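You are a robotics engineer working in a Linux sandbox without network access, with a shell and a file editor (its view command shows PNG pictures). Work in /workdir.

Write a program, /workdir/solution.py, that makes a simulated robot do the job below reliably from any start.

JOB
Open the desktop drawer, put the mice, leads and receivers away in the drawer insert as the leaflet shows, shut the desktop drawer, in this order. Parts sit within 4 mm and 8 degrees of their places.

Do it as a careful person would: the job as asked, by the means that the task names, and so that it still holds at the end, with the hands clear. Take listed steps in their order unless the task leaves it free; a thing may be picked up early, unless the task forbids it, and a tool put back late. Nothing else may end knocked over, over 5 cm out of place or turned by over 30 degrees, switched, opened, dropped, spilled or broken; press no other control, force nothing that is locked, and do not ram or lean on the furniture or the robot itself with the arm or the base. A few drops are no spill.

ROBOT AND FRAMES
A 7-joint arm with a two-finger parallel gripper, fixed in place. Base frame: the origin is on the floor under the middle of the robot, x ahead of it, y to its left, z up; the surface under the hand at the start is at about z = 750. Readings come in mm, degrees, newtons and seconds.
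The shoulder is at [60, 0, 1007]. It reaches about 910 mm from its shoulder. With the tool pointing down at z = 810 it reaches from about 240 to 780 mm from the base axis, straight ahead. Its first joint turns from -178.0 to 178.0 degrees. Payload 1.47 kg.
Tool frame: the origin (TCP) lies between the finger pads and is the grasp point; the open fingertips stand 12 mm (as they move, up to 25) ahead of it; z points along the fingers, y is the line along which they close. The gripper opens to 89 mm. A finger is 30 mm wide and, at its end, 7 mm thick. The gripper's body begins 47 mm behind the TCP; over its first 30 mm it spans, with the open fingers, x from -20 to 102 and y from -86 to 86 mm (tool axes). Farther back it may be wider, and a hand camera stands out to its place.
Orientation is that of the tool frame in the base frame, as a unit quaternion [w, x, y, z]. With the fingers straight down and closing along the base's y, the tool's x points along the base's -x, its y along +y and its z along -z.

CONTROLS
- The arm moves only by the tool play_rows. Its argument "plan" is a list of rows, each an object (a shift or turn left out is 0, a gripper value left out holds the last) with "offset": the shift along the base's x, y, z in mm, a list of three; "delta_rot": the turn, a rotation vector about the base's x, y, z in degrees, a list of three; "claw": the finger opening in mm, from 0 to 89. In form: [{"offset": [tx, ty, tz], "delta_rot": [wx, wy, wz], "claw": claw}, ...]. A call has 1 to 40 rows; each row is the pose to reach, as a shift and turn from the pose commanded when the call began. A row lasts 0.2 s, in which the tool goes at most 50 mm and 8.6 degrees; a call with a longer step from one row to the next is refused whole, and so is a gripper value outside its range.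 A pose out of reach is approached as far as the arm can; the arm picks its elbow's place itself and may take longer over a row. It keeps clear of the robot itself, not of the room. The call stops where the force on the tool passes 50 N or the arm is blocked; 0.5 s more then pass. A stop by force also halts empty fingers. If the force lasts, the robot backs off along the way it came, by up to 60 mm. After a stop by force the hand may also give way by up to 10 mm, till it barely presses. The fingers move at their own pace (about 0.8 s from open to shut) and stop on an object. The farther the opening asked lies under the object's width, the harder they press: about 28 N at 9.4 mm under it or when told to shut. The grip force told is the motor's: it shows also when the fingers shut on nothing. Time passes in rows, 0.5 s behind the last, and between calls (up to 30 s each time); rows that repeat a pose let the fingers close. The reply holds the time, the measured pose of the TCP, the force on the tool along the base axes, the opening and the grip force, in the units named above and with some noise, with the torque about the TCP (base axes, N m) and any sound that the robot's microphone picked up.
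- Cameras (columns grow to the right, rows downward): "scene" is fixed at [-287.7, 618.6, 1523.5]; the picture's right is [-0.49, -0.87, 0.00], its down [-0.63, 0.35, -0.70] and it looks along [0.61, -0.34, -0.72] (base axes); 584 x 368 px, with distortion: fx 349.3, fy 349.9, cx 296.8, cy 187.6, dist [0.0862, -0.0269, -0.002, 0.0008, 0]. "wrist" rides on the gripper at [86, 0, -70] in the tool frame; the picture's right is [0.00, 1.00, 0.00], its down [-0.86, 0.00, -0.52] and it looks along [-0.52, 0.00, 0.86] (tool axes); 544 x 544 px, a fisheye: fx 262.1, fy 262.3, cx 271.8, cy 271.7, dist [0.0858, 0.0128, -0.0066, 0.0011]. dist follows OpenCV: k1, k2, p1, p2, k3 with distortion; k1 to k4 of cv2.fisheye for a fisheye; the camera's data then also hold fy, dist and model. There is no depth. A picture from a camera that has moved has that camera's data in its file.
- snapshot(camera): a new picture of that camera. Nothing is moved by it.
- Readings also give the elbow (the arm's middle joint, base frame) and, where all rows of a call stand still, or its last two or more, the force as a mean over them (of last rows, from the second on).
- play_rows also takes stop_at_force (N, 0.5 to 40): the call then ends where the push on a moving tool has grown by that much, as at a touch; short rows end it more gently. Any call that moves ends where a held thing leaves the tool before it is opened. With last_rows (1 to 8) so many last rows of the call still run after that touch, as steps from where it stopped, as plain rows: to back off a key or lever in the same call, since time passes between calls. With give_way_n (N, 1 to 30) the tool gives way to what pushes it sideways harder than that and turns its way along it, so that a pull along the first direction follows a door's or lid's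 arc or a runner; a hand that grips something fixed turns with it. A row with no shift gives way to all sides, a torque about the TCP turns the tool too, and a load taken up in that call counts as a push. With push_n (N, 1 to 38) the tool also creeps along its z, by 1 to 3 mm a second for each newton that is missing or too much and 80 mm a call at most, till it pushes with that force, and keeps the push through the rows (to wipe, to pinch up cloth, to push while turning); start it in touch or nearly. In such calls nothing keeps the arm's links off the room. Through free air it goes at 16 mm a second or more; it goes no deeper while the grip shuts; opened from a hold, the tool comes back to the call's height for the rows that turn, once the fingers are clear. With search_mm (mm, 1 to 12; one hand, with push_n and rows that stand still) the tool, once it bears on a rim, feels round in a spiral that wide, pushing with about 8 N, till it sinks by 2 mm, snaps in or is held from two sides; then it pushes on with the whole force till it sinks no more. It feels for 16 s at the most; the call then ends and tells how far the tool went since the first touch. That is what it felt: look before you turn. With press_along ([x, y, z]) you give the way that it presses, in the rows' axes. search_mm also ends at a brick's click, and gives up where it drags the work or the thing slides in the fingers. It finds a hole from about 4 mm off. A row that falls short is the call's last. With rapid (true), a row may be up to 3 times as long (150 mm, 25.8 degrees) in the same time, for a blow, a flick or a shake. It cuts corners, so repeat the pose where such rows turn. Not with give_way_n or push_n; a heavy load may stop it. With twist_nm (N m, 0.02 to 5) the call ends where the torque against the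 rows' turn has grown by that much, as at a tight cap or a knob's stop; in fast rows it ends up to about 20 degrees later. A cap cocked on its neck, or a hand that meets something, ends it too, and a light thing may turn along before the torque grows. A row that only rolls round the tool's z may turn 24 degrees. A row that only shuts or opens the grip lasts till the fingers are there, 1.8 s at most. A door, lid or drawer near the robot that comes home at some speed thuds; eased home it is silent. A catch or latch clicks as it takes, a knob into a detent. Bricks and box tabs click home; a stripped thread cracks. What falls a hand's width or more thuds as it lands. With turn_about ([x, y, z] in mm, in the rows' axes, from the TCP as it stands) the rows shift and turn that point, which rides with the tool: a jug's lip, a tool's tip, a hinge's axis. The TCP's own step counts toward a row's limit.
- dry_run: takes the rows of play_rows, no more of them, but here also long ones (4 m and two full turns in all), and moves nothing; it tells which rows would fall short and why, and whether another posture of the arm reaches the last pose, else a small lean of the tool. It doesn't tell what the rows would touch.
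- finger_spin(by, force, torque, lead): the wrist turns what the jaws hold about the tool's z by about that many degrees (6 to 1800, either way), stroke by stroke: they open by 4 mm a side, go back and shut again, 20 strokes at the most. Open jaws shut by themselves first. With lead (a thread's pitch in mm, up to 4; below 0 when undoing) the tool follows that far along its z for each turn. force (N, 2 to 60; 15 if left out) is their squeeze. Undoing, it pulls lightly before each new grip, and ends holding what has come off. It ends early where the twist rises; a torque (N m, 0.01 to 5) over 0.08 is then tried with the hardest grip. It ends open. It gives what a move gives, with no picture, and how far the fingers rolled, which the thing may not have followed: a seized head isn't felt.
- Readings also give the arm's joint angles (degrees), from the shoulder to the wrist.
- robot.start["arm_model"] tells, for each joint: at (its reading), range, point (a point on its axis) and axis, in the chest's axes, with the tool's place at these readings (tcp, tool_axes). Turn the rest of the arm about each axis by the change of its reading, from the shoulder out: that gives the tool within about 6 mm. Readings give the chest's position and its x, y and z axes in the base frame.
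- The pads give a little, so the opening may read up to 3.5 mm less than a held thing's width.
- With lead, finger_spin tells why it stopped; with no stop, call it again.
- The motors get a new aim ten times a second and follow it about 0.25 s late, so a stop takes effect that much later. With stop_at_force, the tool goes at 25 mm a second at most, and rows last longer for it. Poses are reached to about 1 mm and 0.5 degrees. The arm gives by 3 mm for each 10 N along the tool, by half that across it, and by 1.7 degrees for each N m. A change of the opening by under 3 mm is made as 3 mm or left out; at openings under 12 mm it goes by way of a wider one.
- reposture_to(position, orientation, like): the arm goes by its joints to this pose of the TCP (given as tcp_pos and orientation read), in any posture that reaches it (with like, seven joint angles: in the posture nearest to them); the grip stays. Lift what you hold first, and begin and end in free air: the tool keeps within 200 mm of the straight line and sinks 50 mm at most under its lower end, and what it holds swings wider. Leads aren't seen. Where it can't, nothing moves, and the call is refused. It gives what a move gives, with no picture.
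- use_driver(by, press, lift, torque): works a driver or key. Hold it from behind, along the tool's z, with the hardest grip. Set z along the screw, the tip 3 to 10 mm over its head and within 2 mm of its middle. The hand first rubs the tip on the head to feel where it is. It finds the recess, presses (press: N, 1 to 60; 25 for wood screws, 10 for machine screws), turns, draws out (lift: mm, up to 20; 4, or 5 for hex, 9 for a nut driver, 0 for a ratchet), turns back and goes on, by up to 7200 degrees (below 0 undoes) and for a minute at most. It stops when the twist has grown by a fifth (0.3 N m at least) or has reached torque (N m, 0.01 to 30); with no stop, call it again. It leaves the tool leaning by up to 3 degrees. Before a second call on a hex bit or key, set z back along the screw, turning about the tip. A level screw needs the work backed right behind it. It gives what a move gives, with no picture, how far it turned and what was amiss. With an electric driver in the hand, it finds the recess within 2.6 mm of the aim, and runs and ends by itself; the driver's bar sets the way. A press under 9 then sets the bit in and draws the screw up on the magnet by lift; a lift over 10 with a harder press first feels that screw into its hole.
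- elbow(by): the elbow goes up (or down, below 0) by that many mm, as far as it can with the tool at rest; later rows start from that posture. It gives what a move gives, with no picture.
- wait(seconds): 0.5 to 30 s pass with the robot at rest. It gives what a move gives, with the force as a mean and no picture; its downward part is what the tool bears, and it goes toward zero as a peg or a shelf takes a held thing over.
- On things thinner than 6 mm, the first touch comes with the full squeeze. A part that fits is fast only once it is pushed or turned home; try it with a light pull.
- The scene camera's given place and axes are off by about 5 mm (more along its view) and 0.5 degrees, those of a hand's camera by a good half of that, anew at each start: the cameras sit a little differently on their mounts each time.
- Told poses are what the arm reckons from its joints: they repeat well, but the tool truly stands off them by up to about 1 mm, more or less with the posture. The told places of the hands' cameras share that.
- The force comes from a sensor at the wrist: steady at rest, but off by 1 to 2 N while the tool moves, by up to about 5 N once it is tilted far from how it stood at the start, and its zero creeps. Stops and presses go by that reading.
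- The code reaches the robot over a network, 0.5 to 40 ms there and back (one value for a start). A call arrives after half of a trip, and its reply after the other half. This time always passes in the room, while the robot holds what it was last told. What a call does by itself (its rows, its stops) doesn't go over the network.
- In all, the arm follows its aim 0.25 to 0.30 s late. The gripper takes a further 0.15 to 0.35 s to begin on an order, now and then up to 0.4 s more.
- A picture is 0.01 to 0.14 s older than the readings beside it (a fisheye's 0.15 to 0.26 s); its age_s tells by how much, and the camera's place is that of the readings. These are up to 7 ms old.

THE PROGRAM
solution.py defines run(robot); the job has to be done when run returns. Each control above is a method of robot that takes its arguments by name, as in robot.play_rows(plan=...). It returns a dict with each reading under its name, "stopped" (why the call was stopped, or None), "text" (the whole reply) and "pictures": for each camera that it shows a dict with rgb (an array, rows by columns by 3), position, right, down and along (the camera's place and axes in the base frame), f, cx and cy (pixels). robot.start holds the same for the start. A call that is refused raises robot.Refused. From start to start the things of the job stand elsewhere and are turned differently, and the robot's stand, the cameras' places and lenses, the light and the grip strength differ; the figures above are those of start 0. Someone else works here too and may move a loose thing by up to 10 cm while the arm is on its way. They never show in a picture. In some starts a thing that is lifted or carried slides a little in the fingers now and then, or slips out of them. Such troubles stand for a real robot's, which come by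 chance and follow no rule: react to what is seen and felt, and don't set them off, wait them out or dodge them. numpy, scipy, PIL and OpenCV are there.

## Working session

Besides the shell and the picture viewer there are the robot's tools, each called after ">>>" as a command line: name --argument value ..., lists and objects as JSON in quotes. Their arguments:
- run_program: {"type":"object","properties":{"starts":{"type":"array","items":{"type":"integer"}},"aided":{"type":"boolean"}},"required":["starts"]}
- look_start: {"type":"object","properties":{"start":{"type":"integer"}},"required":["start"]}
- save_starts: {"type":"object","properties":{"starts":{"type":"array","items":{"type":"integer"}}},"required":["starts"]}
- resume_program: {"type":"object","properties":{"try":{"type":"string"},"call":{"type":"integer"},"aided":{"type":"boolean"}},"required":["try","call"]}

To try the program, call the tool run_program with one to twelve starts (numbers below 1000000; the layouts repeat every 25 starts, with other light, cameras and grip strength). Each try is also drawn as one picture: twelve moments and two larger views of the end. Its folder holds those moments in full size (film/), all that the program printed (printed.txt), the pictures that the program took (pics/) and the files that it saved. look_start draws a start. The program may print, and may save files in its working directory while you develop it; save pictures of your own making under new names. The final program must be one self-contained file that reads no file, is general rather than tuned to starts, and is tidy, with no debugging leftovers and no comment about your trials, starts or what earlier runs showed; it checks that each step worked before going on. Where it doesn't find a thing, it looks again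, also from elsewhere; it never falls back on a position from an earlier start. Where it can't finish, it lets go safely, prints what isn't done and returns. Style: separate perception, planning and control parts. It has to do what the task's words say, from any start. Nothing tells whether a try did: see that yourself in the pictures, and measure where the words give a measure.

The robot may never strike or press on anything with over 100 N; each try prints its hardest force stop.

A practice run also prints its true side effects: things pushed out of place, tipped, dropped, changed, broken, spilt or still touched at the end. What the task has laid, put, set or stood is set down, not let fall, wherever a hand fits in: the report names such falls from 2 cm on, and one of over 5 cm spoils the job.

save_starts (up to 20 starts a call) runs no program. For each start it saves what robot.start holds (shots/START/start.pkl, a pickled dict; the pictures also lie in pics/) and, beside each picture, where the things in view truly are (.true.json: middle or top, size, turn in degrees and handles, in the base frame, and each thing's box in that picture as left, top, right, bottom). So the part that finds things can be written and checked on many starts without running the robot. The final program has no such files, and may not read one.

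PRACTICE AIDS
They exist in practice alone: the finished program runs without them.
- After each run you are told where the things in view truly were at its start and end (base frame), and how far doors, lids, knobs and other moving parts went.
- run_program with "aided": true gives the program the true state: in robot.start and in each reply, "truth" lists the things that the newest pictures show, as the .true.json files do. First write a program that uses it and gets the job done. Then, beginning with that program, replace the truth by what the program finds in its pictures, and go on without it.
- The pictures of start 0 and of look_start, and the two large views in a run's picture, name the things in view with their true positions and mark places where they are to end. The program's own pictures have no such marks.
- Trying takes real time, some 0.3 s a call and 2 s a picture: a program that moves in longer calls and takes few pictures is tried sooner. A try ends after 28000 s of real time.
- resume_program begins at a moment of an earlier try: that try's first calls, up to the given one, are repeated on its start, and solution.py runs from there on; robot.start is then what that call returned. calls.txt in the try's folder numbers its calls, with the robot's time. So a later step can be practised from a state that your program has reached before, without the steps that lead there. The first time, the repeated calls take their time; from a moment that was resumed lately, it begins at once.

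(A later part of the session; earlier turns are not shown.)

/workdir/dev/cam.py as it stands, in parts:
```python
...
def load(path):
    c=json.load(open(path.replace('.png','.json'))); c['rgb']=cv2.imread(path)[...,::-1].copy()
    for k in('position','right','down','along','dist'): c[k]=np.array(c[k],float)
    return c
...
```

```bash
cd /workdir && ls -la . dev v runs && cat dev/base.py && cat dev/cam.py
```

```text
.:
total 40
drwxr-xr-x  8 agent agent 4096 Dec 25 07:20 .
drwxr-xr-x 22 root  root  4096 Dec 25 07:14 ..
drwxr-xr-x  2 agent agent 4096 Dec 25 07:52 dev
drwxr-xr-x  2 agent agent 4096 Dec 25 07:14 pics
drwxr-xr-x 12 agent agent 4096 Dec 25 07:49 runs
drwxr-xr-x 27 agent agent 4096 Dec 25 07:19 shots
-rw-r--r--  1 agent agent 4726 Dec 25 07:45 solution.py
drwxr-xr-x  3 agent agent 4096 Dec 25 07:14 start0
drwxr-xr-x  2 agent agent 4096 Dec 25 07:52 v

dev:
total 48
drwxr-xr-x 2 agent agent 4096 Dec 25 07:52 .
drwxr-xr-x 8 agent agent 4096 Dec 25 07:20 ..
-rw-r--r-- 1 agent agent 4045 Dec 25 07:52 ba.py
-rw-r--r-- 1 agent agent 2922 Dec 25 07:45 base.py
-rw-r--r-- 1 agent agent 1233 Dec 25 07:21 cam.py
-rw-r--r-- 1 agent agent  803 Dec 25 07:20 ex1.py
-rw-r--r-- 1 agent agent 1696 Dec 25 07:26 ex2.py
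-rw-r--r-- 1 agent agent 1218 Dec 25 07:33 ex3.py
-rw-r--r-- 1 agent agent 1315 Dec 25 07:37 ex4.py
-rw-r--r-- 1 agent agent 1804 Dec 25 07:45 ex5.py
-rw-r--r-- 1 agent agent 1145 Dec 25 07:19 summ.py

runs:
total 48
drwxr-xr-x 12 agent agent 4096 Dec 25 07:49 .
drwxr-xr-x  8 agent agent 4096 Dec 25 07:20 ..
drwxr-xr-x  3 agent agent 4096 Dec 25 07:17 002_start1
drwxr-xr-x  4 agent agent 4096 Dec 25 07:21 004_start2
drwxr-xr-x  4 agent agent 4096 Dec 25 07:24 005_start22
drwxr-xr-x  4 agent agent 4096 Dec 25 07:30 006_start22
drwxr-xr-x  4 agent agent 4096 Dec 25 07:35 007_start17
drwxr-xr-x  4 agent agent 4096 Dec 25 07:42 008_start22
drwxr-xr-x  4 agent agent 4096 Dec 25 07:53 009_start13
drwxr-xr-x  4 agent agent 4096 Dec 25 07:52 009_start17
drwxr-xr-x  4 agent agent 4096 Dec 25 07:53 009_start24
drwxr-xr-x  4 agent agent 4096 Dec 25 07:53 010_start22

v:
total 16588
drwxr-xr-x 2 agent agent    4096 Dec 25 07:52 .
drwxr-xr-x 8 agent agent    4096 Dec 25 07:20 ..
-rw-r--r-- 1 agent agent 3181657 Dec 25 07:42 a.png
-rw-r--r-- 1 agent agent 3623800 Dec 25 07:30 b.png
-rw-r--r-- 1 agent agent 1585621 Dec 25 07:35 g1.png
-rw-r--r-- 1 agent agent  517453 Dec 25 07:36 g2.png
-rw-r--r-- 1 agent agent   43401 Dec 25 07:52 leaf.png
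-rw-r--r-- 1 agent agent 2864622 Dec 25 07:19 sc0.png
-rw-r--r-- 1 agent agent 2840600 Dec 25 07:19 sc1.png
-rw-r--r-- 1 agent agent 2271444 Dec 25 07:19 sc2.png
-rw-r--r-- 1 agent agent   29475 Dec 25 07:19 summ.txt
import numpy as np, cv2, pickle, time
from scipy.spatial.transform import Rotation as Rot

def q2R(q): return Rot.from_quat([q[1],q[2],q[3],q[0]]).as_matrix()
def R2q(R):
    q=Rot.from_matrix(R).as_quat(); return [float(q[3]),float(q[0]),float(q[1]),float(q[2])]
def down(yaw, lean=0.0):
    return (Rot.from_euler('z',yaw,degrees=True)*Rot.from_euler('y',180-lean,degrees=True)).as_matrix()
def wrap(a): return (a+180)%360-180
def tip(w): return 12+np.sqrt(55**2-(w/2-9.03)**2)-42.04
SH=np.array([60,0,1007.])
def like(p,R,sign=None):
    w=np.asarray(p)-R[:,2]*246.8-SH
    h=np.arctan2(w[1],w[0]); e=np.array([np.cos(h),np.sin(h),0])
    lean=np.arctan2(R[:,2]@e,-R[2,2])
    r=np.hypot(w[0],w[1])-76*np.cos(lean); z=w[2]-76*np.sin(lean)
    L1,L2=297.7,351.2; d=min(np.hypot(r,z),L1+L2-1)
    a1=np.arccos((L1*L1+d*d-L2*L2)/(2*L1*d)); a2=np.arccos((L1*L1+L2*L2-d*d)/(2*L1*L2))
    j2=90-np.degrees(np.arctan2(z,r)+a1)-10.16; j4=180-(np.degrees(a2)-22.91)
    j6=180-j4-j2-np.degrees(lean)
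    yaw=np.degrees(np.arctan2(-R[1,0],-R[0,0]))
    j7=wrap(np.degrees(h)-yaw+180)
    return [float(v) for v in (np.degrees(h),j2,0,j4,0,j6,np.clip(j7,-160,160))]
class Arm:
    def __init__(s,robot):
        s.r=robot; s.last=robot.start
        s.p=np.array(robot.start['tcp_pos'],float); s.R=q2R(robot.start['orientation']); s.n=0
    def rep(s,tag,p):
        print(tag,np.round(p,1),'->',s.last['tcp_pos'],s.last['stopped'],'F',s.last['force'],'w',s.last['gripper_width'],'j',s.last['joint angles'],'t',s.last['t'])
    def jump(s,p,R):
        lk=like(p,R); print('like',np.round(lk))
        s.last=s.r.reposture_to(position=[float(v) for v in p],orientation=R2q(R),like=lk)
        s.p=np.array(p,float); s.R=R; s.rep('jump',p)
        if np.linalg.norm(s.p-s.last['tcp_pos'])>3: raise RuntimeError(s.last['text'])
    def go(s,p=None,R=None,claw=None,step=45,ang=8,hold=1,**kw):
        p=s.p if p is None else np.array(p,float); R=s.R if R is None else R
        d=p-s.p; rv=Rot.from_matrix(R@s.R.T).as_rotvec(degrees=True)
        n=max(1,int(np.ceil(max(np.linalg.norm(d)/step,np.linalg.norm(rv)/ang))))
        rows=[{'offset':(d*k/n).tolist(),'delta_rot':(rv*k/n).tolist()} for k in range(1,n+1)]
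        if claw is not None: rows[0]['claw']=claw
        rows+= [dict(rows[-1]) for _ in range(hold)]
        s.last=s.r.play_rows(plan=rows,**kw)
        s.rep('go',p)
        if s.last['stopped']:
            print(s.last['text'])
            s.p=np.array(s.last['tcp_pos'],float); s.R=q2R(s.last['orientation'])
        else:
            s.p=p; s.R=R
            if np.linalg.norm(s.p-s.last['tcp_pos'])>8: raise RuntimeError(s.last['text'])
        return s.last
    def snap(s,cam='wrist',name=None):
        r=s.r.snapshot(camera=cam); s.n+=1
        r['reading']={k:s.last[k] for k in ('tcp_pos','orientation','gripper_width')}
        pickle.dump(r,open(name or f'snap{s.n:03d}.pkl','wb'))
        return r
import numpy as np, cv2, pickle, json
def project(c,P):
    P=np.asarray(P,float); d=P-np.asarray(c['position'])
    x=d@np.asarray(c['right']);y=d@np.asarray(c['down']);z=d@np.asarray(c['along'])
    k=c['dist']
    if c['model']=='fisheye':
        r=np.hypot(x,y)+1e-9; t=np.arctan2(r,z); t2=t*t
        td=t*(1+t2*(k[0]+t2*(k[1]+t2*(k[2]+t2*k[3]))))
        X=x*td/r;Y=y*td/r
    else:
        z=np.maximum(z,1e-3);x=x/z;y=y/z;r2=x*x+y*y
        g=1+r2*(k[0]+r2*(k[1]+r2*k[4]))
        X=x*g+2*k[2]*x*y+k[3]*(r2+2*x*x);Y=y*g+k[2]*(r2+2*y*y)+2*k[3]*x*y
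    return np.stack([c['f']*X+c['cx'],c['fy']*Y+c['cy']],-1)
def rectify(c,o,ex,ey,w,h,res):
    X,Y=np.meshgrid((np.arange(int(w/res))+.5)*res-w/2,(np.arange(int(h/res))+.5)*res-h/2)
    P=np.asarray(o,float)+X[...,None]*np.asarray(ex,float)+Y[...,None]*np.asarray(ey,float)
    uv=project(c,P).astype(np.float32)
    return cv2.remap(c['rgb'],uv[...,0],uv[...,1],cv2.INTER_CUBIC)
def load(path):
    c=json.load(open(path.replace('.png','.json'))); c['rgb']=cv2.imread(path)[...,::-1].copy()
    for k in('position','right','down','along','dist'): c[k]=np.array(c[k],float)
    return c
def save(p,im): cv2.imwrite(p,np.ascontiguousarray(im[...,::-1]) if im.ndim==3 else im)
```

```bash
cd /workdir && cat dev/ba.py && cat v/summ.txt | head -120
```

```text
import sys,glob; sys.path.insert(0,'dev')
from cam import *
from base import *
from scipy.optimize import least_squares
def loadrun(d):
    rs=[pickle.load(open(f,'rb')) for f in sorted(glob.glob(d+'/snap*.pkl'))]
    return [r for r in rs if 'wrist' in r['pictures']]
def campose(c):
    R=np.stack([c['right'],c['down'],c['along']],1); U,_,Vt=np.linalg.svd(R); return U@Vt,np.array(c['position'],float)
def corrected(c,h,e=np.zeros(6)):
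    R,p=campose(c); c=dict(c); p=p+R@h[:3]+e[:3]; R=Rot.from_rotvec(e[3:],degrees=True).as_matrix()@R@Rot.from_rotvec(h[3:],degrees=True).as_matrix()
    c.update(position=p,right=R[:,0],down=R[:,1],along=R[:,2]); return c
def gripmask():
    m=np.zeros((544,544),'u1'); cv2.circle(m,(272,272),300,255,-1)
    for s in (1,-1): cv2.fillPoly(m,[np.array([[272+s*75,290],[272+s*135,290],[272+s*180,375],[272+s*272,430],[272+s*272,544],[272+s*75,544]])],0)
    m[420:]=0; return m
if __name__=='__main__':
  for d in ['runs/009_start17','runs/009_start13','runs/009_start24','runs/010_start22']:
    rs=loadrun(d)[:16]; cs=[r['pictures']['wrist'] for r in rs]
    lf=[t for r in rs for t in r['truth'] if t['name']=='leaflet'][0]
    y=np.radians(lf['yaw']); ex=np.array([np.cos(y),np.sin(y),0]); back=np.array([-np.sin(y),np.cos(y),0])
    tl=np.radians(27); ey=-(back*np.sin(tl)+np.array([0,0,np.cos(tl)])); o=np.array(lf['centre'])-back*(96.5-67.5)
    h=np.zeros(6); E=np.zeros((16,6)); res=1.0; pl=np.zeros(3); n=np.cross(ex,ey)
    for it in range(3):
        ims=[];ms=[]
        def P3(xy,pl): return o+xy[:,:1]*ex+xy[:,1:]*ey+n*(pl[0]+pl[1]*xy[:,:1]/100+pl[2]*xy[:,1:]/100)
        X,Y=np.meshgrid(np.arange(440)-219.5,np.arange(320)-159.5); G=P3(np.stack([X.ravel(),Y.ravel()],1),pl)
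        for c,e in zip(cs,E):
            cc=corrected(c,h,e); uv=project(cc,G).reshape(320,440,2).astype('f4')
            g=cv2.remap(cv2.cvtColor(c['rgb'],cv2.COLOR_RGB2GRAY),uv[...,0],uv[...,1],cv2.INTER_CUBIC).astype('f4')
            m=cv2.remap(gripmask(),uv[...,0],uv[...,1],cv2.INTER_NEAREST)
            sc=np.minimum(np.linalg.norm(np.gradient(uv,axis=0),axis=2),np.linalg.norm(np.gradient(uv,axis=1),axis=2)); m[sc<.33]=0
            ims.append(cv2.GaussianBlur(g,(0,0),1.0)); ms.append(cv2.erode(m,np.ones((27,27))))
        ref=3
        if d.endswith('17'): cv2.imwrite('v/leaf.png',ims[ref])
        mm=ms[ref].copy(); mm[:22]=0;mm[-22:]=0;mm[:,:22]=0;mm[:,-22:]=0
        pts=cv2.goodFeaturesToTrack(ims[ref],120,.02,12,mask=mm,blockSize=9)[:,0].astype(int)
        obs=[]
        S=10 if it==0 else 4
        for k,(x,y_) in enumerate(pts):
            tp=ims[ref][y_-11:y_+12,x-11:x+12]
            for i in range(16):
                if not ms[i][y_,x]: continue
                r=cv2.matchTemplate(ims[i][y_-11-S:y_+12+S,x-11-S:x+12+S],tp,cv2.TM_CCOEFF_NORMED)
                b,a=np.unravel_index(r.argmax(),r.shape)
                if r.max()<.88 or min(a,b)<1 or max(a,b)>2*S-1: continue
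                dx=.5*(r[b,a-1]-r[b,a+1])/(r[b,a-1]-2*r[b,a]+r[b,a+1]); dy=.5*(r[b-1,a]-r[b+1,a])/(r[b-1,a]-2*r[b,a]+r[b+1,a])
                q=np.array([[x+a-S+dx-219.5,y_+b-S+dy-159.5]])
                obs.append((i,k,*project(corrected(cs[i],h,E[i]),P3(q,pl))[0]))
        obs=np.array(obs); I=obs[:,0].astype(int);K=obs[:,1].astype(int)
        def f(v):
            h_,pl_,E_,xy=v[:6],v[6:9],v[9:105].reshape(16,6),v[105:].reshape(-1,2); P=P3(xy,pl_); r=np.zeros((len(obs),2))
            for i in np.unique(I): r[I==i]=project(corrected(cs[i],h_,E_[i]),P[K[I==i]])-obs[I==i,2:]
            return np.r_[r.ravel()/.2,(E_/[.4,.4,.4,.06,.06,.06]).ravel()]
        s=least_squares(f,np.r_[h,pl,E.ravel(),(pts-[219.5,159.5]).ravel()],loss='soft_l1',max_nfev=14,x_scale='jac')
        h,pl,E=s.x[:6],s.x[6:9],s.x[9:105].reshape(16,6)
        print(d,len(obs),np.bincount(I,minlength=16),'h',h.round(2),'pl',pl.round(2),'px',np.median(abs(s.fun[:-96]))*.2*1.48,'E',E.std(0).round(2))
    print(' sd',np.sqrt(np.diag(np.linalg.pinv(s.jac.T@s.jac))[:6]).round(2))
    np.savez(d+'/cal.npz',h=h,E=E,pl=pl)
==  0 [448.6, 30.2, 1111.6] [0.0, 0.0, 1.0, 0.0] [-287.7  618.6 1523.5] 349.3 (368, 584, 3) 262.1 (544, 544, 3)
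    {'centre': [532.0, 490.0, 780.0], 'handles': [[467.0, 425.0, 805.0]], 'moves': 'slides', 'axis': [-0.71, -0.71, 0.0], 'now': 0.0, 'shut_open': [0.0, 165.0]}
     black travel mouse   [445.0, 56.0, 766.0] [56.0, 100.0, 32.0] 71.0 0 | u 245 a 368 r 449 {}
     black travel mouse   [740.0, -31.0, 766.0] [56.0, 100.0, 32.0] -115.0 0 | u 515 a 221 r 741 {}
     tied lead            [285.0, 272.0, 758.0] [26.0, 82.0, 17.0] 62.0 0 | u -21 a 329 r 394 {}
     tied lead            [505.0, 330.0, 758.0] [26.0, 82.0, 17.0] -158.0 0 | u 94 a 132 r 603 {}
     white receiver       [109.0, 405.0, 775.0] [16.0, 8.0, 33.0] -37.0 0 | u -239 a 359 r 419 {}
     white receiver       [144.0, 378.0, 775.0] [16.0, 8.0, 33.0] -37.0 0 | u -195 a 354 r 404 {}
     white travel mouse   [81.0, 520.0, 766.0] [56.0, 100.0, 32.0] 22.0 0 | u -340 a 298 r 526 {}
     white travel mouse   [355.0, 370.0, 766.0] [56.0, 100.0, 32.0] -63.0 0 | u -40 a 210 r 513 {}
==  1 [405.2, 348.2, 1059.1] [0.001, 0.0, 1.0, 0.001] [ 636.1 -398.7 1420.6] 374.4 (368, 584, 3) 262.1 (544, 544, 3)
    {'centre': [603.0, 490.0, 780.0], 'handles': [[538.0, 425.0, 805.0]], 'moves': 'slides', 'axis': [-0.71, -0.71, 0.0], 'now': 0.0, 'shut_open': [0.0, 165.0]}
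     black travel mouse   [730.0, 123.0, 766.0] [56.0, 100.0, 32.0] -175.0 0 | u 349 a 170 r 740 {}
     black travel mouse   [614.0, 285.0, 766.0] [56.0, 100.0, 32.0] -89.0 0 | u 153 a 137 r 677 {}
     leaflet              [646.0, 533.0, 971.0] [420.0, 193.0, 265.0] -45.0 0 | u -0 a -61 r 837 {}
     receiver stand       [193.0, 371.0, 760.0] [90.0, 40.0, 20.0] -42.0 0 | u -206 a 374 r 418 {}
     tied lead            [523.0, 368.0, 758.0] [26.0, 82.0, 17.0] -46.0 0 | u 30 a 143 r 639 {}
     tied lead            [572.0, 18.0, 758.0] [26.0, 82.0, 17.0] 132.0 0 | u 312 a 356 r 572 {}
     white receiver       [176.0, 385.0, 775.0] [16.0, 8.0, 33.0] -42.0 0 | u -228 a 376 r 423 {}
     white receiver       [209.0, 356.0, 775.0] [16.0, 8.0, 33.0] -42.0 0 | u -184 a 373 r 413 {}
     white travel mouse   [328.0, 538.0, 766.0] [56.0, 100.0, 32.0] -1.0 0 | u -228 a 161 r 630 {}
     white travel mouse   [458.0, 441.0, 766.0] [56.0, 100.0, 32.0] 6.0 0 | u -68 a 137 r 636 {}
==  2 [424.1, -143.6, 1095.5] [0.0, -0.001, 1.0, -0.001] [  -59.4 -1020.2  1656.7] 487.5 (368, 584, 3) 262.1 (544, 544, 3)
    {'centre': [673.0, -80.0, 780.0], 'handles': [[581.0, -80.0, 805.0]], 'moves': 'slides', 'axis': [-1.0, 0.0, 0.0], 'now': 0.0, 'shut_open': [0.0, 165.0]}
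     black travel mouse   [332.0, -234.0, 766.0] [56.0, 100.0, 32.0] -164.0 0 | u 154 a 341 r 406 {}
     black travel mouse   [382.0, -473.0, 766.0] [56.0, 100.0, 32.0] -146.0 0 | u 393 a 291 r 608 {}
     leaflet              [733.0, -90.0, 971.0] [420.0, 193.0, 265.0] -91.0 0 | u 10 a -60 r 739 {}
     receiver stand       [461.0, 23.0, 760.0] [90.0, 40.0, 20.0] -84.0 0 | u -103 a 212 r 462 {}
     tied lead            [516.0, -290.0, 758.0] [26.0, 82.0, 17.0] 94.0 0 | u 210 a 157 r 592 {}
     tied lead            [530.0, -205.0, 758.0] [26.0, 82.0, 17.0] 110.0 0 | u 125 a 143 r 568 {}
     white receiver       [459.0, 45.0, 775.0] [16.0, 8.0, 33.0] -84.0 0 | u -125 a 214 r 461 {}
     white receiver       [464.0, 2.0, 775.0] [16.0, 8.0, 33.0] -84.0 0 | u -82 a 209 r 464 {}
     white travel mouse   [434.0, 154.0, 766.0] [56.0, 100.0, 32.0] 49.0 0 | u -234 a 239 r 461 {}
     white travel mouse   [324.0, 24.0, 766.0] [56.0, 100.0, 32.0] -171.0 0 | u -104 a 349 r 325 {}
==  3 [433.1, -162.6, 1072.7] [0.0, 0.0, 1.0, 0.0] [ 128.2 -825.7 1428.2] 400.4 (368, 584, 3) 262.1 (544, 544, 3)
    {'centre': [673.0, -30.0, 780.0], 'handles': [[581.0, -30.0, 805.0]], 'moves': 'slides', 'axis': [-1.0, 0.0, 0.0], 'now': 0.0, 'shut_open': [0.0, 165.0]}
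     black travel mouse   [580.0, -458.0, 766.0] [56.0, 100.0, 32.0] -8.0 0 | u 428 a 93 r 739 {}
     black travel mouse   [424.0, -444.0, 766.0] [56.0, 100.0, 32.0] 154.0 0 | u 414 a 249 r 614 {}
     leaflet              [734.0, -30.0, 971.0] [420.0, 193.0, 265.0] -90.0 0 | u 0 a -61 r 735 {}
     tied lead            [489.0, -195.0, 758.0] [26.0, 82.0, 17.0] -146.0 0 | u 165 a 184 r 526 {}
     tied lead            [531.0, 15.0, 758.0] [26.0, 82.0, 17.0] 179.0 0 | u -45 a 142 r 531 {}
     white receiver       [348.0, 211.0, 775.0] [16.0, 8.0, 33.0] -97.0 0 | u -241 a 325 r 407 {}
     white receiver       [343.0, 168.0, 775.0] [16.0, 8.0, 33.0] -97.0 0 | u -198 a 330 r 382 {}
     white travel mouse   [533.0, 383.0, 766.0] [56.0, 100.0, 32.0] -89.0 0 | u -413 a 140 r 656 {}
     white travel mouse   [424.0, -41.0, 766.0] [56.0, 100.0, 32.0] -24.0 0 | u 11 a 249 r 426 {}
==  4 [420.2, 329.9, 1045.7] [-0.001, -0.001, 1.0, 0.0] [ 747.8 -254.7 1460. ] 395.0 (368, 584, 3) 262.1 (544, 544, 3)
    {'centre': [638.0, 454.0, 780.0], 'handles': [[573.0, 390.0, 805.0]], 'moves': 'slides', 'axis': [-0.71, -0.71, 0.0], 'now': 0.0, 'shut_open': [0.0, 165.0]}
     black travel mouse   [668.0, 228.0, 766.0] [56.0, 100.0, 32.0] 6.0 0 | u 181 a 139 r 706 {}
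     black travel mouse   [615.0, 84.0, 766.0] [56.0, 100.0, 32.0] 65.0 0 | u 245 a 278 r 621 {}
     leaflet              [684.0, 500.0, 971.0] [420.0, 193.0, 265.0] -45.0 0 | u -0 a -65 r 847 {}
     receiver stand       [237.0, 399.0, 760.0] [90.0, 40.0, 20.0] -57.0 0 | u -245 a 322 r 464 {}
     tied lead            [484.0, 240.0, 758.0] [26.0, 82.0, 17.0] -80.0 0 | u 42 a 260 r 540 {}
     tied lead            [417.0, 146.0, 758.0] [26.0, 82.0, 17.0] 63.0 0 | u 62 a 374 r 442 {}
     white receiver       [225.0, 418.0, 775.0] [16.0, 8.0, 33.0] -57.0 0 | u -267 a 317 r 475 {}
     white receiver       [249.0, 381.0, 775.0] [16.0, 8.0, 33.0] -57.0 0 | u -223 a 327 r 455 {}
     white travel mouse   [434.0, 354.0, 766.0] [56.0, 100.0, 32.0] -32.0 0 | u -74 a 215 r 560 {}
     white travel mouse   [298.0, 521.0, 766.0] [56.0, 100.0, 32.0] -161.0 0 | u -288 a 193 r 600 {}
==  5 [434.4, -17.5, 1047.5] [0.0, -0.001, 1.0, 0.001] [ -11.1 -584.9 1610.6] 379.7 (368, 584, 3) 262.1 (544, 544, 3)
    {'centre': [673.0, -30.0, 780.0], 'handles': [[581.0, -30.0, 805.0]], 'moves': 'slides', 'axis': [-1.0, 0.0, 0.0], 'now': 0.0, 'shut_open': [0.0, 165.0]}
     black travel mouse   [471.0, -337.0, 766.0] [56.0, 100.0, 32.0] 34.0 0 | u 307 a 202 r 579 {}
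     black travel mouse   [471.0, -171.0, 766.0] [56.0, 100.0, 32.0] -70.0 0 | u 141 a 202 r 501 {}
     leaflet              [734.0, -30.0, 971.0] [420.0, 193.0, 265.0] -90.0 0 | u 0 a -61 r 735 {}
     receiver stand       [300.0, 173.0, 760.0] [90.0, 40.0, 20.0] -96.0 0 | u -203 a 373 r 346 {}
     tied lead            [336.0, -19.0, 758.0] [26.0, 82.0, 17.0] 159.0 0 | u -11 a 337 r 337 {}
     tied lead            [347.0, -439.0, 758.0] [26.0, 82.0, 17.0] 164.0 0 | u 409 a 326 r 560 {}
     white receiver       [302.0, 195.0, 775.0] [16.0, 8.0, 33.0] -96.0 0 | u -225 a 371 r 359 {}
     white receiver       [297.0, 151.0, 775.0] [16.0, 8.0, 33.0] -96.0 0 | u -181 a 376 r 333 {}
     white travel mouse   [489.0, 123.0, 766.0] [56.0, 100.0, 32.0] 10.0 0 | u -153 a 184 r 504 {}
     white travel mouse   [589.0, 426.0, 766.0] [56.0, 100.0, 32.0] 124.0 0 | u -456 a 84 r 727 {}
==  6 [403.3, 100.1, 1040.5] [0.0, 0.0, 1.0, 0.0] [  70.8  736.5 1461.5] 346.0 (368, 584, 3) 262.1 (544, 544, 3)
    {'centre': [673.0, -80.0, 780.0], 'handles': [[581.0, -80.0, 805.0]], 'moves': 'slides', 'axis': [-1.0, 0.0, 0.0], 'now': 0.0, 'shut_open': [0.0, 165.0]}
     black travel mouse   [329.0, -320.0, 766.0] [56.0, 100.0, 32.0] -144.0 0 | u 240 a 344 r 459 {}
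     black travel mouse   [474.0, -182.0, 766.0] [56.0, 100.0, 32.0] 8.0 0 | u 102 a 199 r 508 {}
     leaflet              [734.0, -69.0, 971.0] [420.0, 193.0, 265.0] -89.0 0 | u -11 a -61 r 737 {}
     receiver stand       [359.0, 223.0, 760.0] [90.0, 40.0, 20.0] -79.0 0 | u -303 a 314 r 423 {}
     tied lead            [558.0, 18.0, 758.0] [26.0, 82.0, 17.0] -164.0 0 | u -98 a 115 r 558 {}
     tied lead            [389.0, -132.0, 758.0] [26.0, 82.0, 17.0] 29.0 0 | u 52 a 284 r 411 {}
     white receiver       [355.0, 245.0, 775.0] [16.0, 8.0, 33.0] -79.0 0 | u -325 a 318 r 431 {}
     white receiver       [364.0, 202.0, 775.0] [16.0, 8.0, 33.0] -79.0 0 | u -282 a 309 r 416 {}
     white travel mouse   [358.0, 392.0, 766.0] [56.0, 100.0, 32.0] -37.0 0 | u -472 a 315 r 531 {}
     white travel mouse   [369.0, 77.0, 766.0] [56.0, 100.0, 32.0] 176.0 0 | u -157 a 304 r 377 {}
==  7 [430.8, -133.9, 1049.6] [0.001, 0.0, 1.0, -0.001] [-284.2  509.1 1500.1] 436.4 (368, 584, 3) 262.1 (544, 544, 3)
    {'centre': [603.0, 419.0, 780.0], 'handles': [[538.0, 354.0, 805.0]], 'moves': 'slides', 'axis': [-0.71, -0.71, 0.0], 'now': 0.0, 'shut_open': [0.0, 165.0]}
     black travel mouse   [703.0, -76.0, 766.0] [56.0, 100.0, 32.0] -28.0 0 | u 421 a 279 r 707 {}
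     black travel mouse   [549.0, 154.0, 766.0] [56.0, 100.0, 32.0] 63.0 0 | u 149 a 226 r 570 {}
     tied lead            [506.0, 32.0, 758.0] [26.0, 82.0, 17.0] -82.0 0 | u 205 a 342 r 507 {}
     tied lead            [525.0, 342.0, 758.0] [26.0, 82.0, 17.0] -138.0 0 | u -1 a 110 r 627 {}
     white receiver       [239.0, 259.0, 775.0] [16.0, 8.0, 33.0] -38.0 0 | u -144 a 371 r 352 {}
     white receiver       [274.0, 232.0, 775.0] [16.0, 8.0, 33.0] -38.0 0 | u -100 a 365 r 359 {}
     white travel mouse   [341.0, 393.0, 766.0] [56.0, 100.0, 32.0] 83.0 0 | u -167 a 204 r 520 {}
     white travel mouse   [277.0, 635.0, 766.0] [56.0, 100.0, 32.0] -65.0 0 | u -383 a 78 r 693 {}
==  8 [390.6, -31.3, 1102.4] [0.0, 0.0, 1.0, 0.0] [ -66.7 -745.8 1464.8] 440.0 (368, 584, 3) 262.1 (544, 544, 3)
    {'centre': [673.0, -130.0, 780.0], 'handles': [[581.0, -130.0, 805.0]], 'moves': 'slides', 'axis': [-1.0, 0.0, 0.0], 'now': 0.0, 'shut_open': [0.0, 165.0]}
     black travel mouse   [376.0, -217.0, 766.0] [56.0, 100.0, 32.0] -53.0 0 | u 87 a 297 r 434 {}
     black travel mouse   [606.0, -497.0, 766.0] [56.0, 100.0, 32.0] 91.0 0 | u 367 a 67 r 784 {}
     leaflet              [737.0, -100.0, 971.0] [420.0, 193.0, 265.0] -89.0 0 | u -30 a -64 r 744 {}
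     receiver stand       [374.0, 75.0, 760.0] [90.0, 40.0, 20.0] -108.0 0 | u -205 a 299 r 381 {}
     tied lead            [400.0, -77.0, 758.0] [26.0, 82.0, 17.0] -87.0 0 | u -53 a 273 r 407 {}
     tied lead            [415.0, -490.0, 758.0] [26.0, 82.0, 17.0] -3.0 0 | u 360 a 258 r 642 {}
     white receiver       [381.0, 96.0, 775.0] [16.0, 8.0, 33.0] -108.0 0 | u -226 a 292 r 393 {}
     white receiver       [368.0, 54.0, 775.0] [16.0, 8.0, 33.0] -108.0 0 | u -184 a 305 r 372 {}
     white travel mouse   [530.0, -33.0, 766.0] [56.0, 100.0, 32.0] 143.0 0 | u -97 a 143 r 531 {}
     white travel mouse   [403.0, 217.0, 766.0] [56.0, 100.0, 32.0] -114.0 0 | u -347 a 270 r 458 {}
==  9 [253.2, 298.8, 1029.1] [0.0, 0.0, 1.0, 0.0] [-611.9  144.2 1485.1] 394.6 (368, 584, 3) 262.1 (544, 544, 3)
    {'centre': [80.0, 672.0, 780.0], 'handles': [[80.0, 581.0, 805.0]], 'moves': 'slides', 'axis': [0.0, -1.0, 0.0], 'now': 0.0, 'shut_open': [0.0, 165.0]}
     black travel mouse   [268.0, 379.0, 766.0] [56.0, 100.0, 32.0] -135.0 0 | u 188 a 293 r 464 {}
     black travel mouse   [462.0, 535.0, 766.0] [56.0, 100.0, 32.0] 157.0 0 | u 382 a 137 r 707 {}
     tied lead            [170.0, 536.0, 758.0] [26.0, 82.0, 17.0] -25.0 0 | u 90 a 136 r 562 {}
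     tied lead            [160.0, 384.0, 758.0] [26.0, 82.0, 17.0] 34.0 0 | u 80 a 288 r 416 {}
     white receiver       [-148.0, 327.0, 775.0] [16.0, 8.0, 33.0] 17.0 0 | u -228 a 345 r 359 {}
     white receiver       [-106.0, 340.0, 775.0] [16.0, 8.0, 33.0] 17.0 0 | u -186 a 332 r 356 {}
     white travel mouse   [5.0, 453.0, 766.0] [56.0, 100.0, 32.0] -175.0 0 | u -75 a 219 r 453 {}
     white travel mouse   [-267.0, 490.0, 766.0] [56.0, 100.0, 32.0] 117.0 0 | u -347 a 182 r 558 {}
==  10 [473.5, -94.4, 1101.8] [0.0, -0.001, 1.0, 0.0] [   23.9 -1107.5  1774.8] 487.5 (368, 584, 3) 262.1 (544, 544, 3)
    {'centre': [673.0, -130.0, 780.0], 'handles': [[581.0, -130.0, 805.0]], 'moves': 'slides', 'axis': [-1.0, 0.0, 0.0], 'now': 0.0, 'shut_open': [0.0, 165.0]}
     black travel mouse   [448.0, -217.0, 766.0] [56.0, 100.0, 32.0] -76.0 0 | u 87 a 225 r 498 {}
     black travel mouse   [337.0, -580.0, 766.0] [56.0, 100.0, 32.0] -156.0 0 | u 450 a 336 r 671 {}
     leaflet              [734.0, -123.0, 971.0] [420.0, 193.0, 265.0] -91.0 0 | u -7 a -61 r 744 {}
     receiver stand       [449.0, 187.0, 760.0] [90.0, 40.0, 20.0] -76.0 0 | u -317 a 224 r 486 {}
     tied lead            [356.0, -308.0, 758.0] [26.0, 82.0, 17.0] -175.0 0 | u 178 a 317 r 471 {}
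```

View /workdir/start0/pics/000_scene.png

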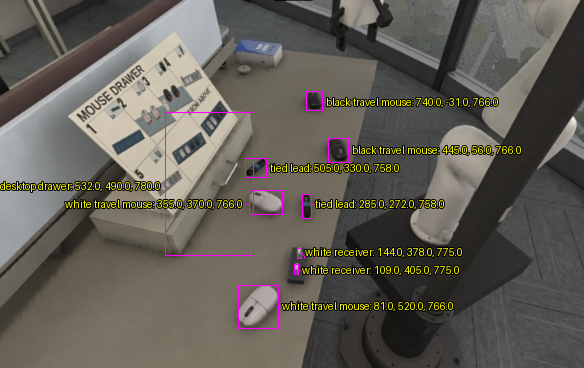

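View /workdir/v/leaf.png

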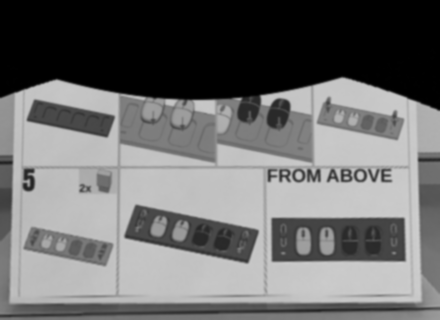

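```bash
cd /workdir && cat dev/ex5.py && cat dev/ex4.py && ls runs/009_start17 runs/008_start22 | head -130 | tr '\n' ' '
```

```text
def run(robot):
    A=Arm(robot)
    T=robot.snapshot(camera='scene')['truth']
    dr=[t for t in T if t['name']=='desktop drawer'][0]
    a=np.array(dr['axis'],float);a/=np.linalg.norm(a);u=np.array([-a[1],a[0],0]);c=np.array(dr['centre'],float)-a*dr['now'];c[2]=0
    W=lambda U,Aa,z:c+u*U+a*Aa+np.array([0,0,z])
    hy=np.degrees(np.arctan2(-a[1],-a[0]))
    def look(p,R):
        try: A.jump(p,R)
        except robot.Refused as e: print(e); return
        A.last=robot.wait(seconds=0.5); A.snap()
    A.go(claw=89)
    for U,aa,z,y,l in [(0,230,1050,180,-30),(-150,200,1000,150,-40),(150,200,1000,210,-40),(0,170,980,180,-50),(0,200,1000,120,-10),(-150,170,1000,90,0),(-100,180,1000,45,10),(-100,200,1000,10,20),
                       (100,200,1000,-10,20),(100,180,1000,-45,10),(150,170,1000,-90,0),(0,200,1000,-120,-10),(330,200,1000,-90,10),(-330,200,1000,90,10),(-330,250,1050,180,-30),(330,250,1050,180,-30)]:
        if abs(U-(A.p-c)@u)>400: A.jump(W(0,250,1050),A.R)
        look(W(U,aa,z),down(hy+y,l))
    A.jump(W(0,280,1000),down(hy+180))
    for name in (['white t','lead','white r'] if dr['now']==0 else []):
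        t=max([t for t in T if name in t['name']],key=lambda t:min((np.array(t['centre'])-c)@a,300)-abs(np.hypot(*t['centre'][:2])-520)*.5)
        p=np.array(t['centre']); print(t)
        A.jump(p+[0,0,160],down(hy+180))
        for k,(y,l,dx,h) in enumerate([(0,0,0,65),(45,10,-40,70),(90,20,-50,60),(135,-20,20,70),(180,20,-50,60),(225,0,-20,70),(270,20,-50,60),(315,-20,30,70)]):
            R=down(t['yaw']+y,l); hd=np.array([np.cos(np.radians(t['yaw']+y)),np.sin(np.radians(t['yaw']+y)),0])
            try:
                A.jump(p+hd*dx+[0,0,160],R); A.go(p+hd*dx+[0,0,h+10],hold=3); A.snap(); A.go(p+hd*dx+[0,0,160])
            except robot.Refused as e: print(e)
def run(robot):
    A=Arm(robot)
    a=np.array([-1.,0,0]);u=np.array([0,-1.,0]);c=np.array([673.,20,0]);hy=0
    W=lambda U,Aa,z:c+u*U+a*Aa+np.array([0,0,z])
    def tr(n):
        print('   TRUTH',[(t['centre'],t['yaw'],t['tilt'],t['foot_top_z']) for t in A.snap()['truth'] if n in t['name']])
    def move(n,xy,yaw,w,tipz,to,toyaw,lean,z0=750):
        R=down(yaw,lean); R2=down(toyaw,lean)
        g=np.array([*xy,z0+tipz])-R[:,2]*tip(w)
        A.jump(g+[0,0,120],R); A.go(claw=w+14,hold=3); tr(n)
        A.go(g+[0,0,40]); A.snap()
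        A.go(g,step=20)
        A.go(claw=w-12,hold=4); print(A.last['grasp_force']); A.snap()
        A.go(g+[0,0,30],step=10); tr(n)
        A.go(g+[0,0,130])
        g2=np.array([*to[:2],777+tipz])-R2[:,2]*tip(w)
        A.jump(g2+[0,0,110],R2)
        A.go(g2+[0,0,25]); tr(n)
        A.go(g2+[0,0,3],step=10); A.snap()
        A.go(g2-[0,0,14],step=2,stop_at_force=4); print('DEPTH',g2[2]-A.last['tcp_pos'][2]); tr(n)
        A.go(claw=w+10,hold=4); 
        A.go(A.p+[0,0,40],step=20); tr(n)
        A.go(A.p+[0,0,80])
    move('white t',[312,84],-76+90+180,56,12,W(-126,136,0),180,-8)
    move('black',[347,-348],-24+90,56,12,W(42,136,0),0,0)
    move('lead',[334,-34],94+90,26,8,W(198,115,0),0,0)
    move('white r',[383,330],-110+90+180,16,21,W(-198,179,0),180,0,759)
runs/008_start22: calls.txt film film.png pics printed.txt snap01.pkl snap02.pkl snap03.pkl snap04.pkl snap05.pkl snap06.pkl snap07.pkl snap08.pkl snap09.pkl snap10.pkl snap11.pkl snap12.pkl snap13.pkl snap14.pkl snap15.pkl snap16.pkl snap17.pkl snap18.pkl snap19.pkl snap20.pkl snap21.pkl snap22.pkl snap23.pkl snap24.pkl snap25.pkl snap26.pkl snap27.pkl snap28.pkl snap29.pkl snap30.pkl snap31.pkl snap32.pkl solution.py  runs/009_start17: cal.npz calls.txt film film.png pics printed.txt snap001.pkl snap002.pkl snap003.pkl snap004.pkl snap005.pkl snap006.pkl snap007.pkl snap008.pkl snap009.pkl snap010.pkl snap011.pkl snap012.pkl snap013.pkl snap014.pkl snap015.pkl snap016.pkl snap017.pkl snap018.pkl snap019.pkl snap020.pkl snap021.pkl snap022.pkl snap023.pkl snap024.pkl snap025.pkl snap026.pkl snap027.pkl snap028.pkl snap029.pkl snap030.pkl snap031.pkl snap032.pkl snap033.pkl snap034.pkl snap035.pkl snap036.pkl snap037.pkl snap038.pkl snap039.pkl snap040.pkl solution.py 
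```

```bash
cd /workdir && cat > dev/mont.py <<'EOF'
import sys,glob,pickle,numpy as np,cv2
def mont(ims,cols,scale=1):
    ims=[cv2.resize(i,None,fx=scale,fy=scale,interpolation=cv2.INTER_AREA if scale<1 else cv2.INTER_CUBIC) for i in ims]
    h=max(i.shape[0] for i in ims);w=max(i.shape[1] for i in ims)
    rows=(len(ims)+cols-1)//cols
    out=np.zeros((h*rows,w*cols,3),'u1')
    for k,i in enumerate(ims):
        if i.ndim==2: i=np.repeat(i[...,None],3,2)
        out[k//cols*h:k//cols*h+i.shape[0],k%cols*w:k%cols*w+i.shape[1]]=i
    return out
if __name__=='__main__':
    d=sys.argv[1]; idx=[int(v) for v in sys.argv[2].split(',')]; cols=int(sys.argv[3]); sc=float(sys.argv[4]) if len(sys.argv)>4 else 1
    fs=sorted(glob.glob(d+'/snap*.pkl'))
    ims=[list(pickle.load(open(fs[i-1],'rb'))['pictures'].values())[0]['rgb'] for i in idx]
    cv2.imwrite('v/a.png',mont(ims,cols,sc)[...,::-1])
EOF
python3 dev/mont.py runs/009_start17 1,5,8,17,25,33 3 && echo ok
```

```text
ok
```

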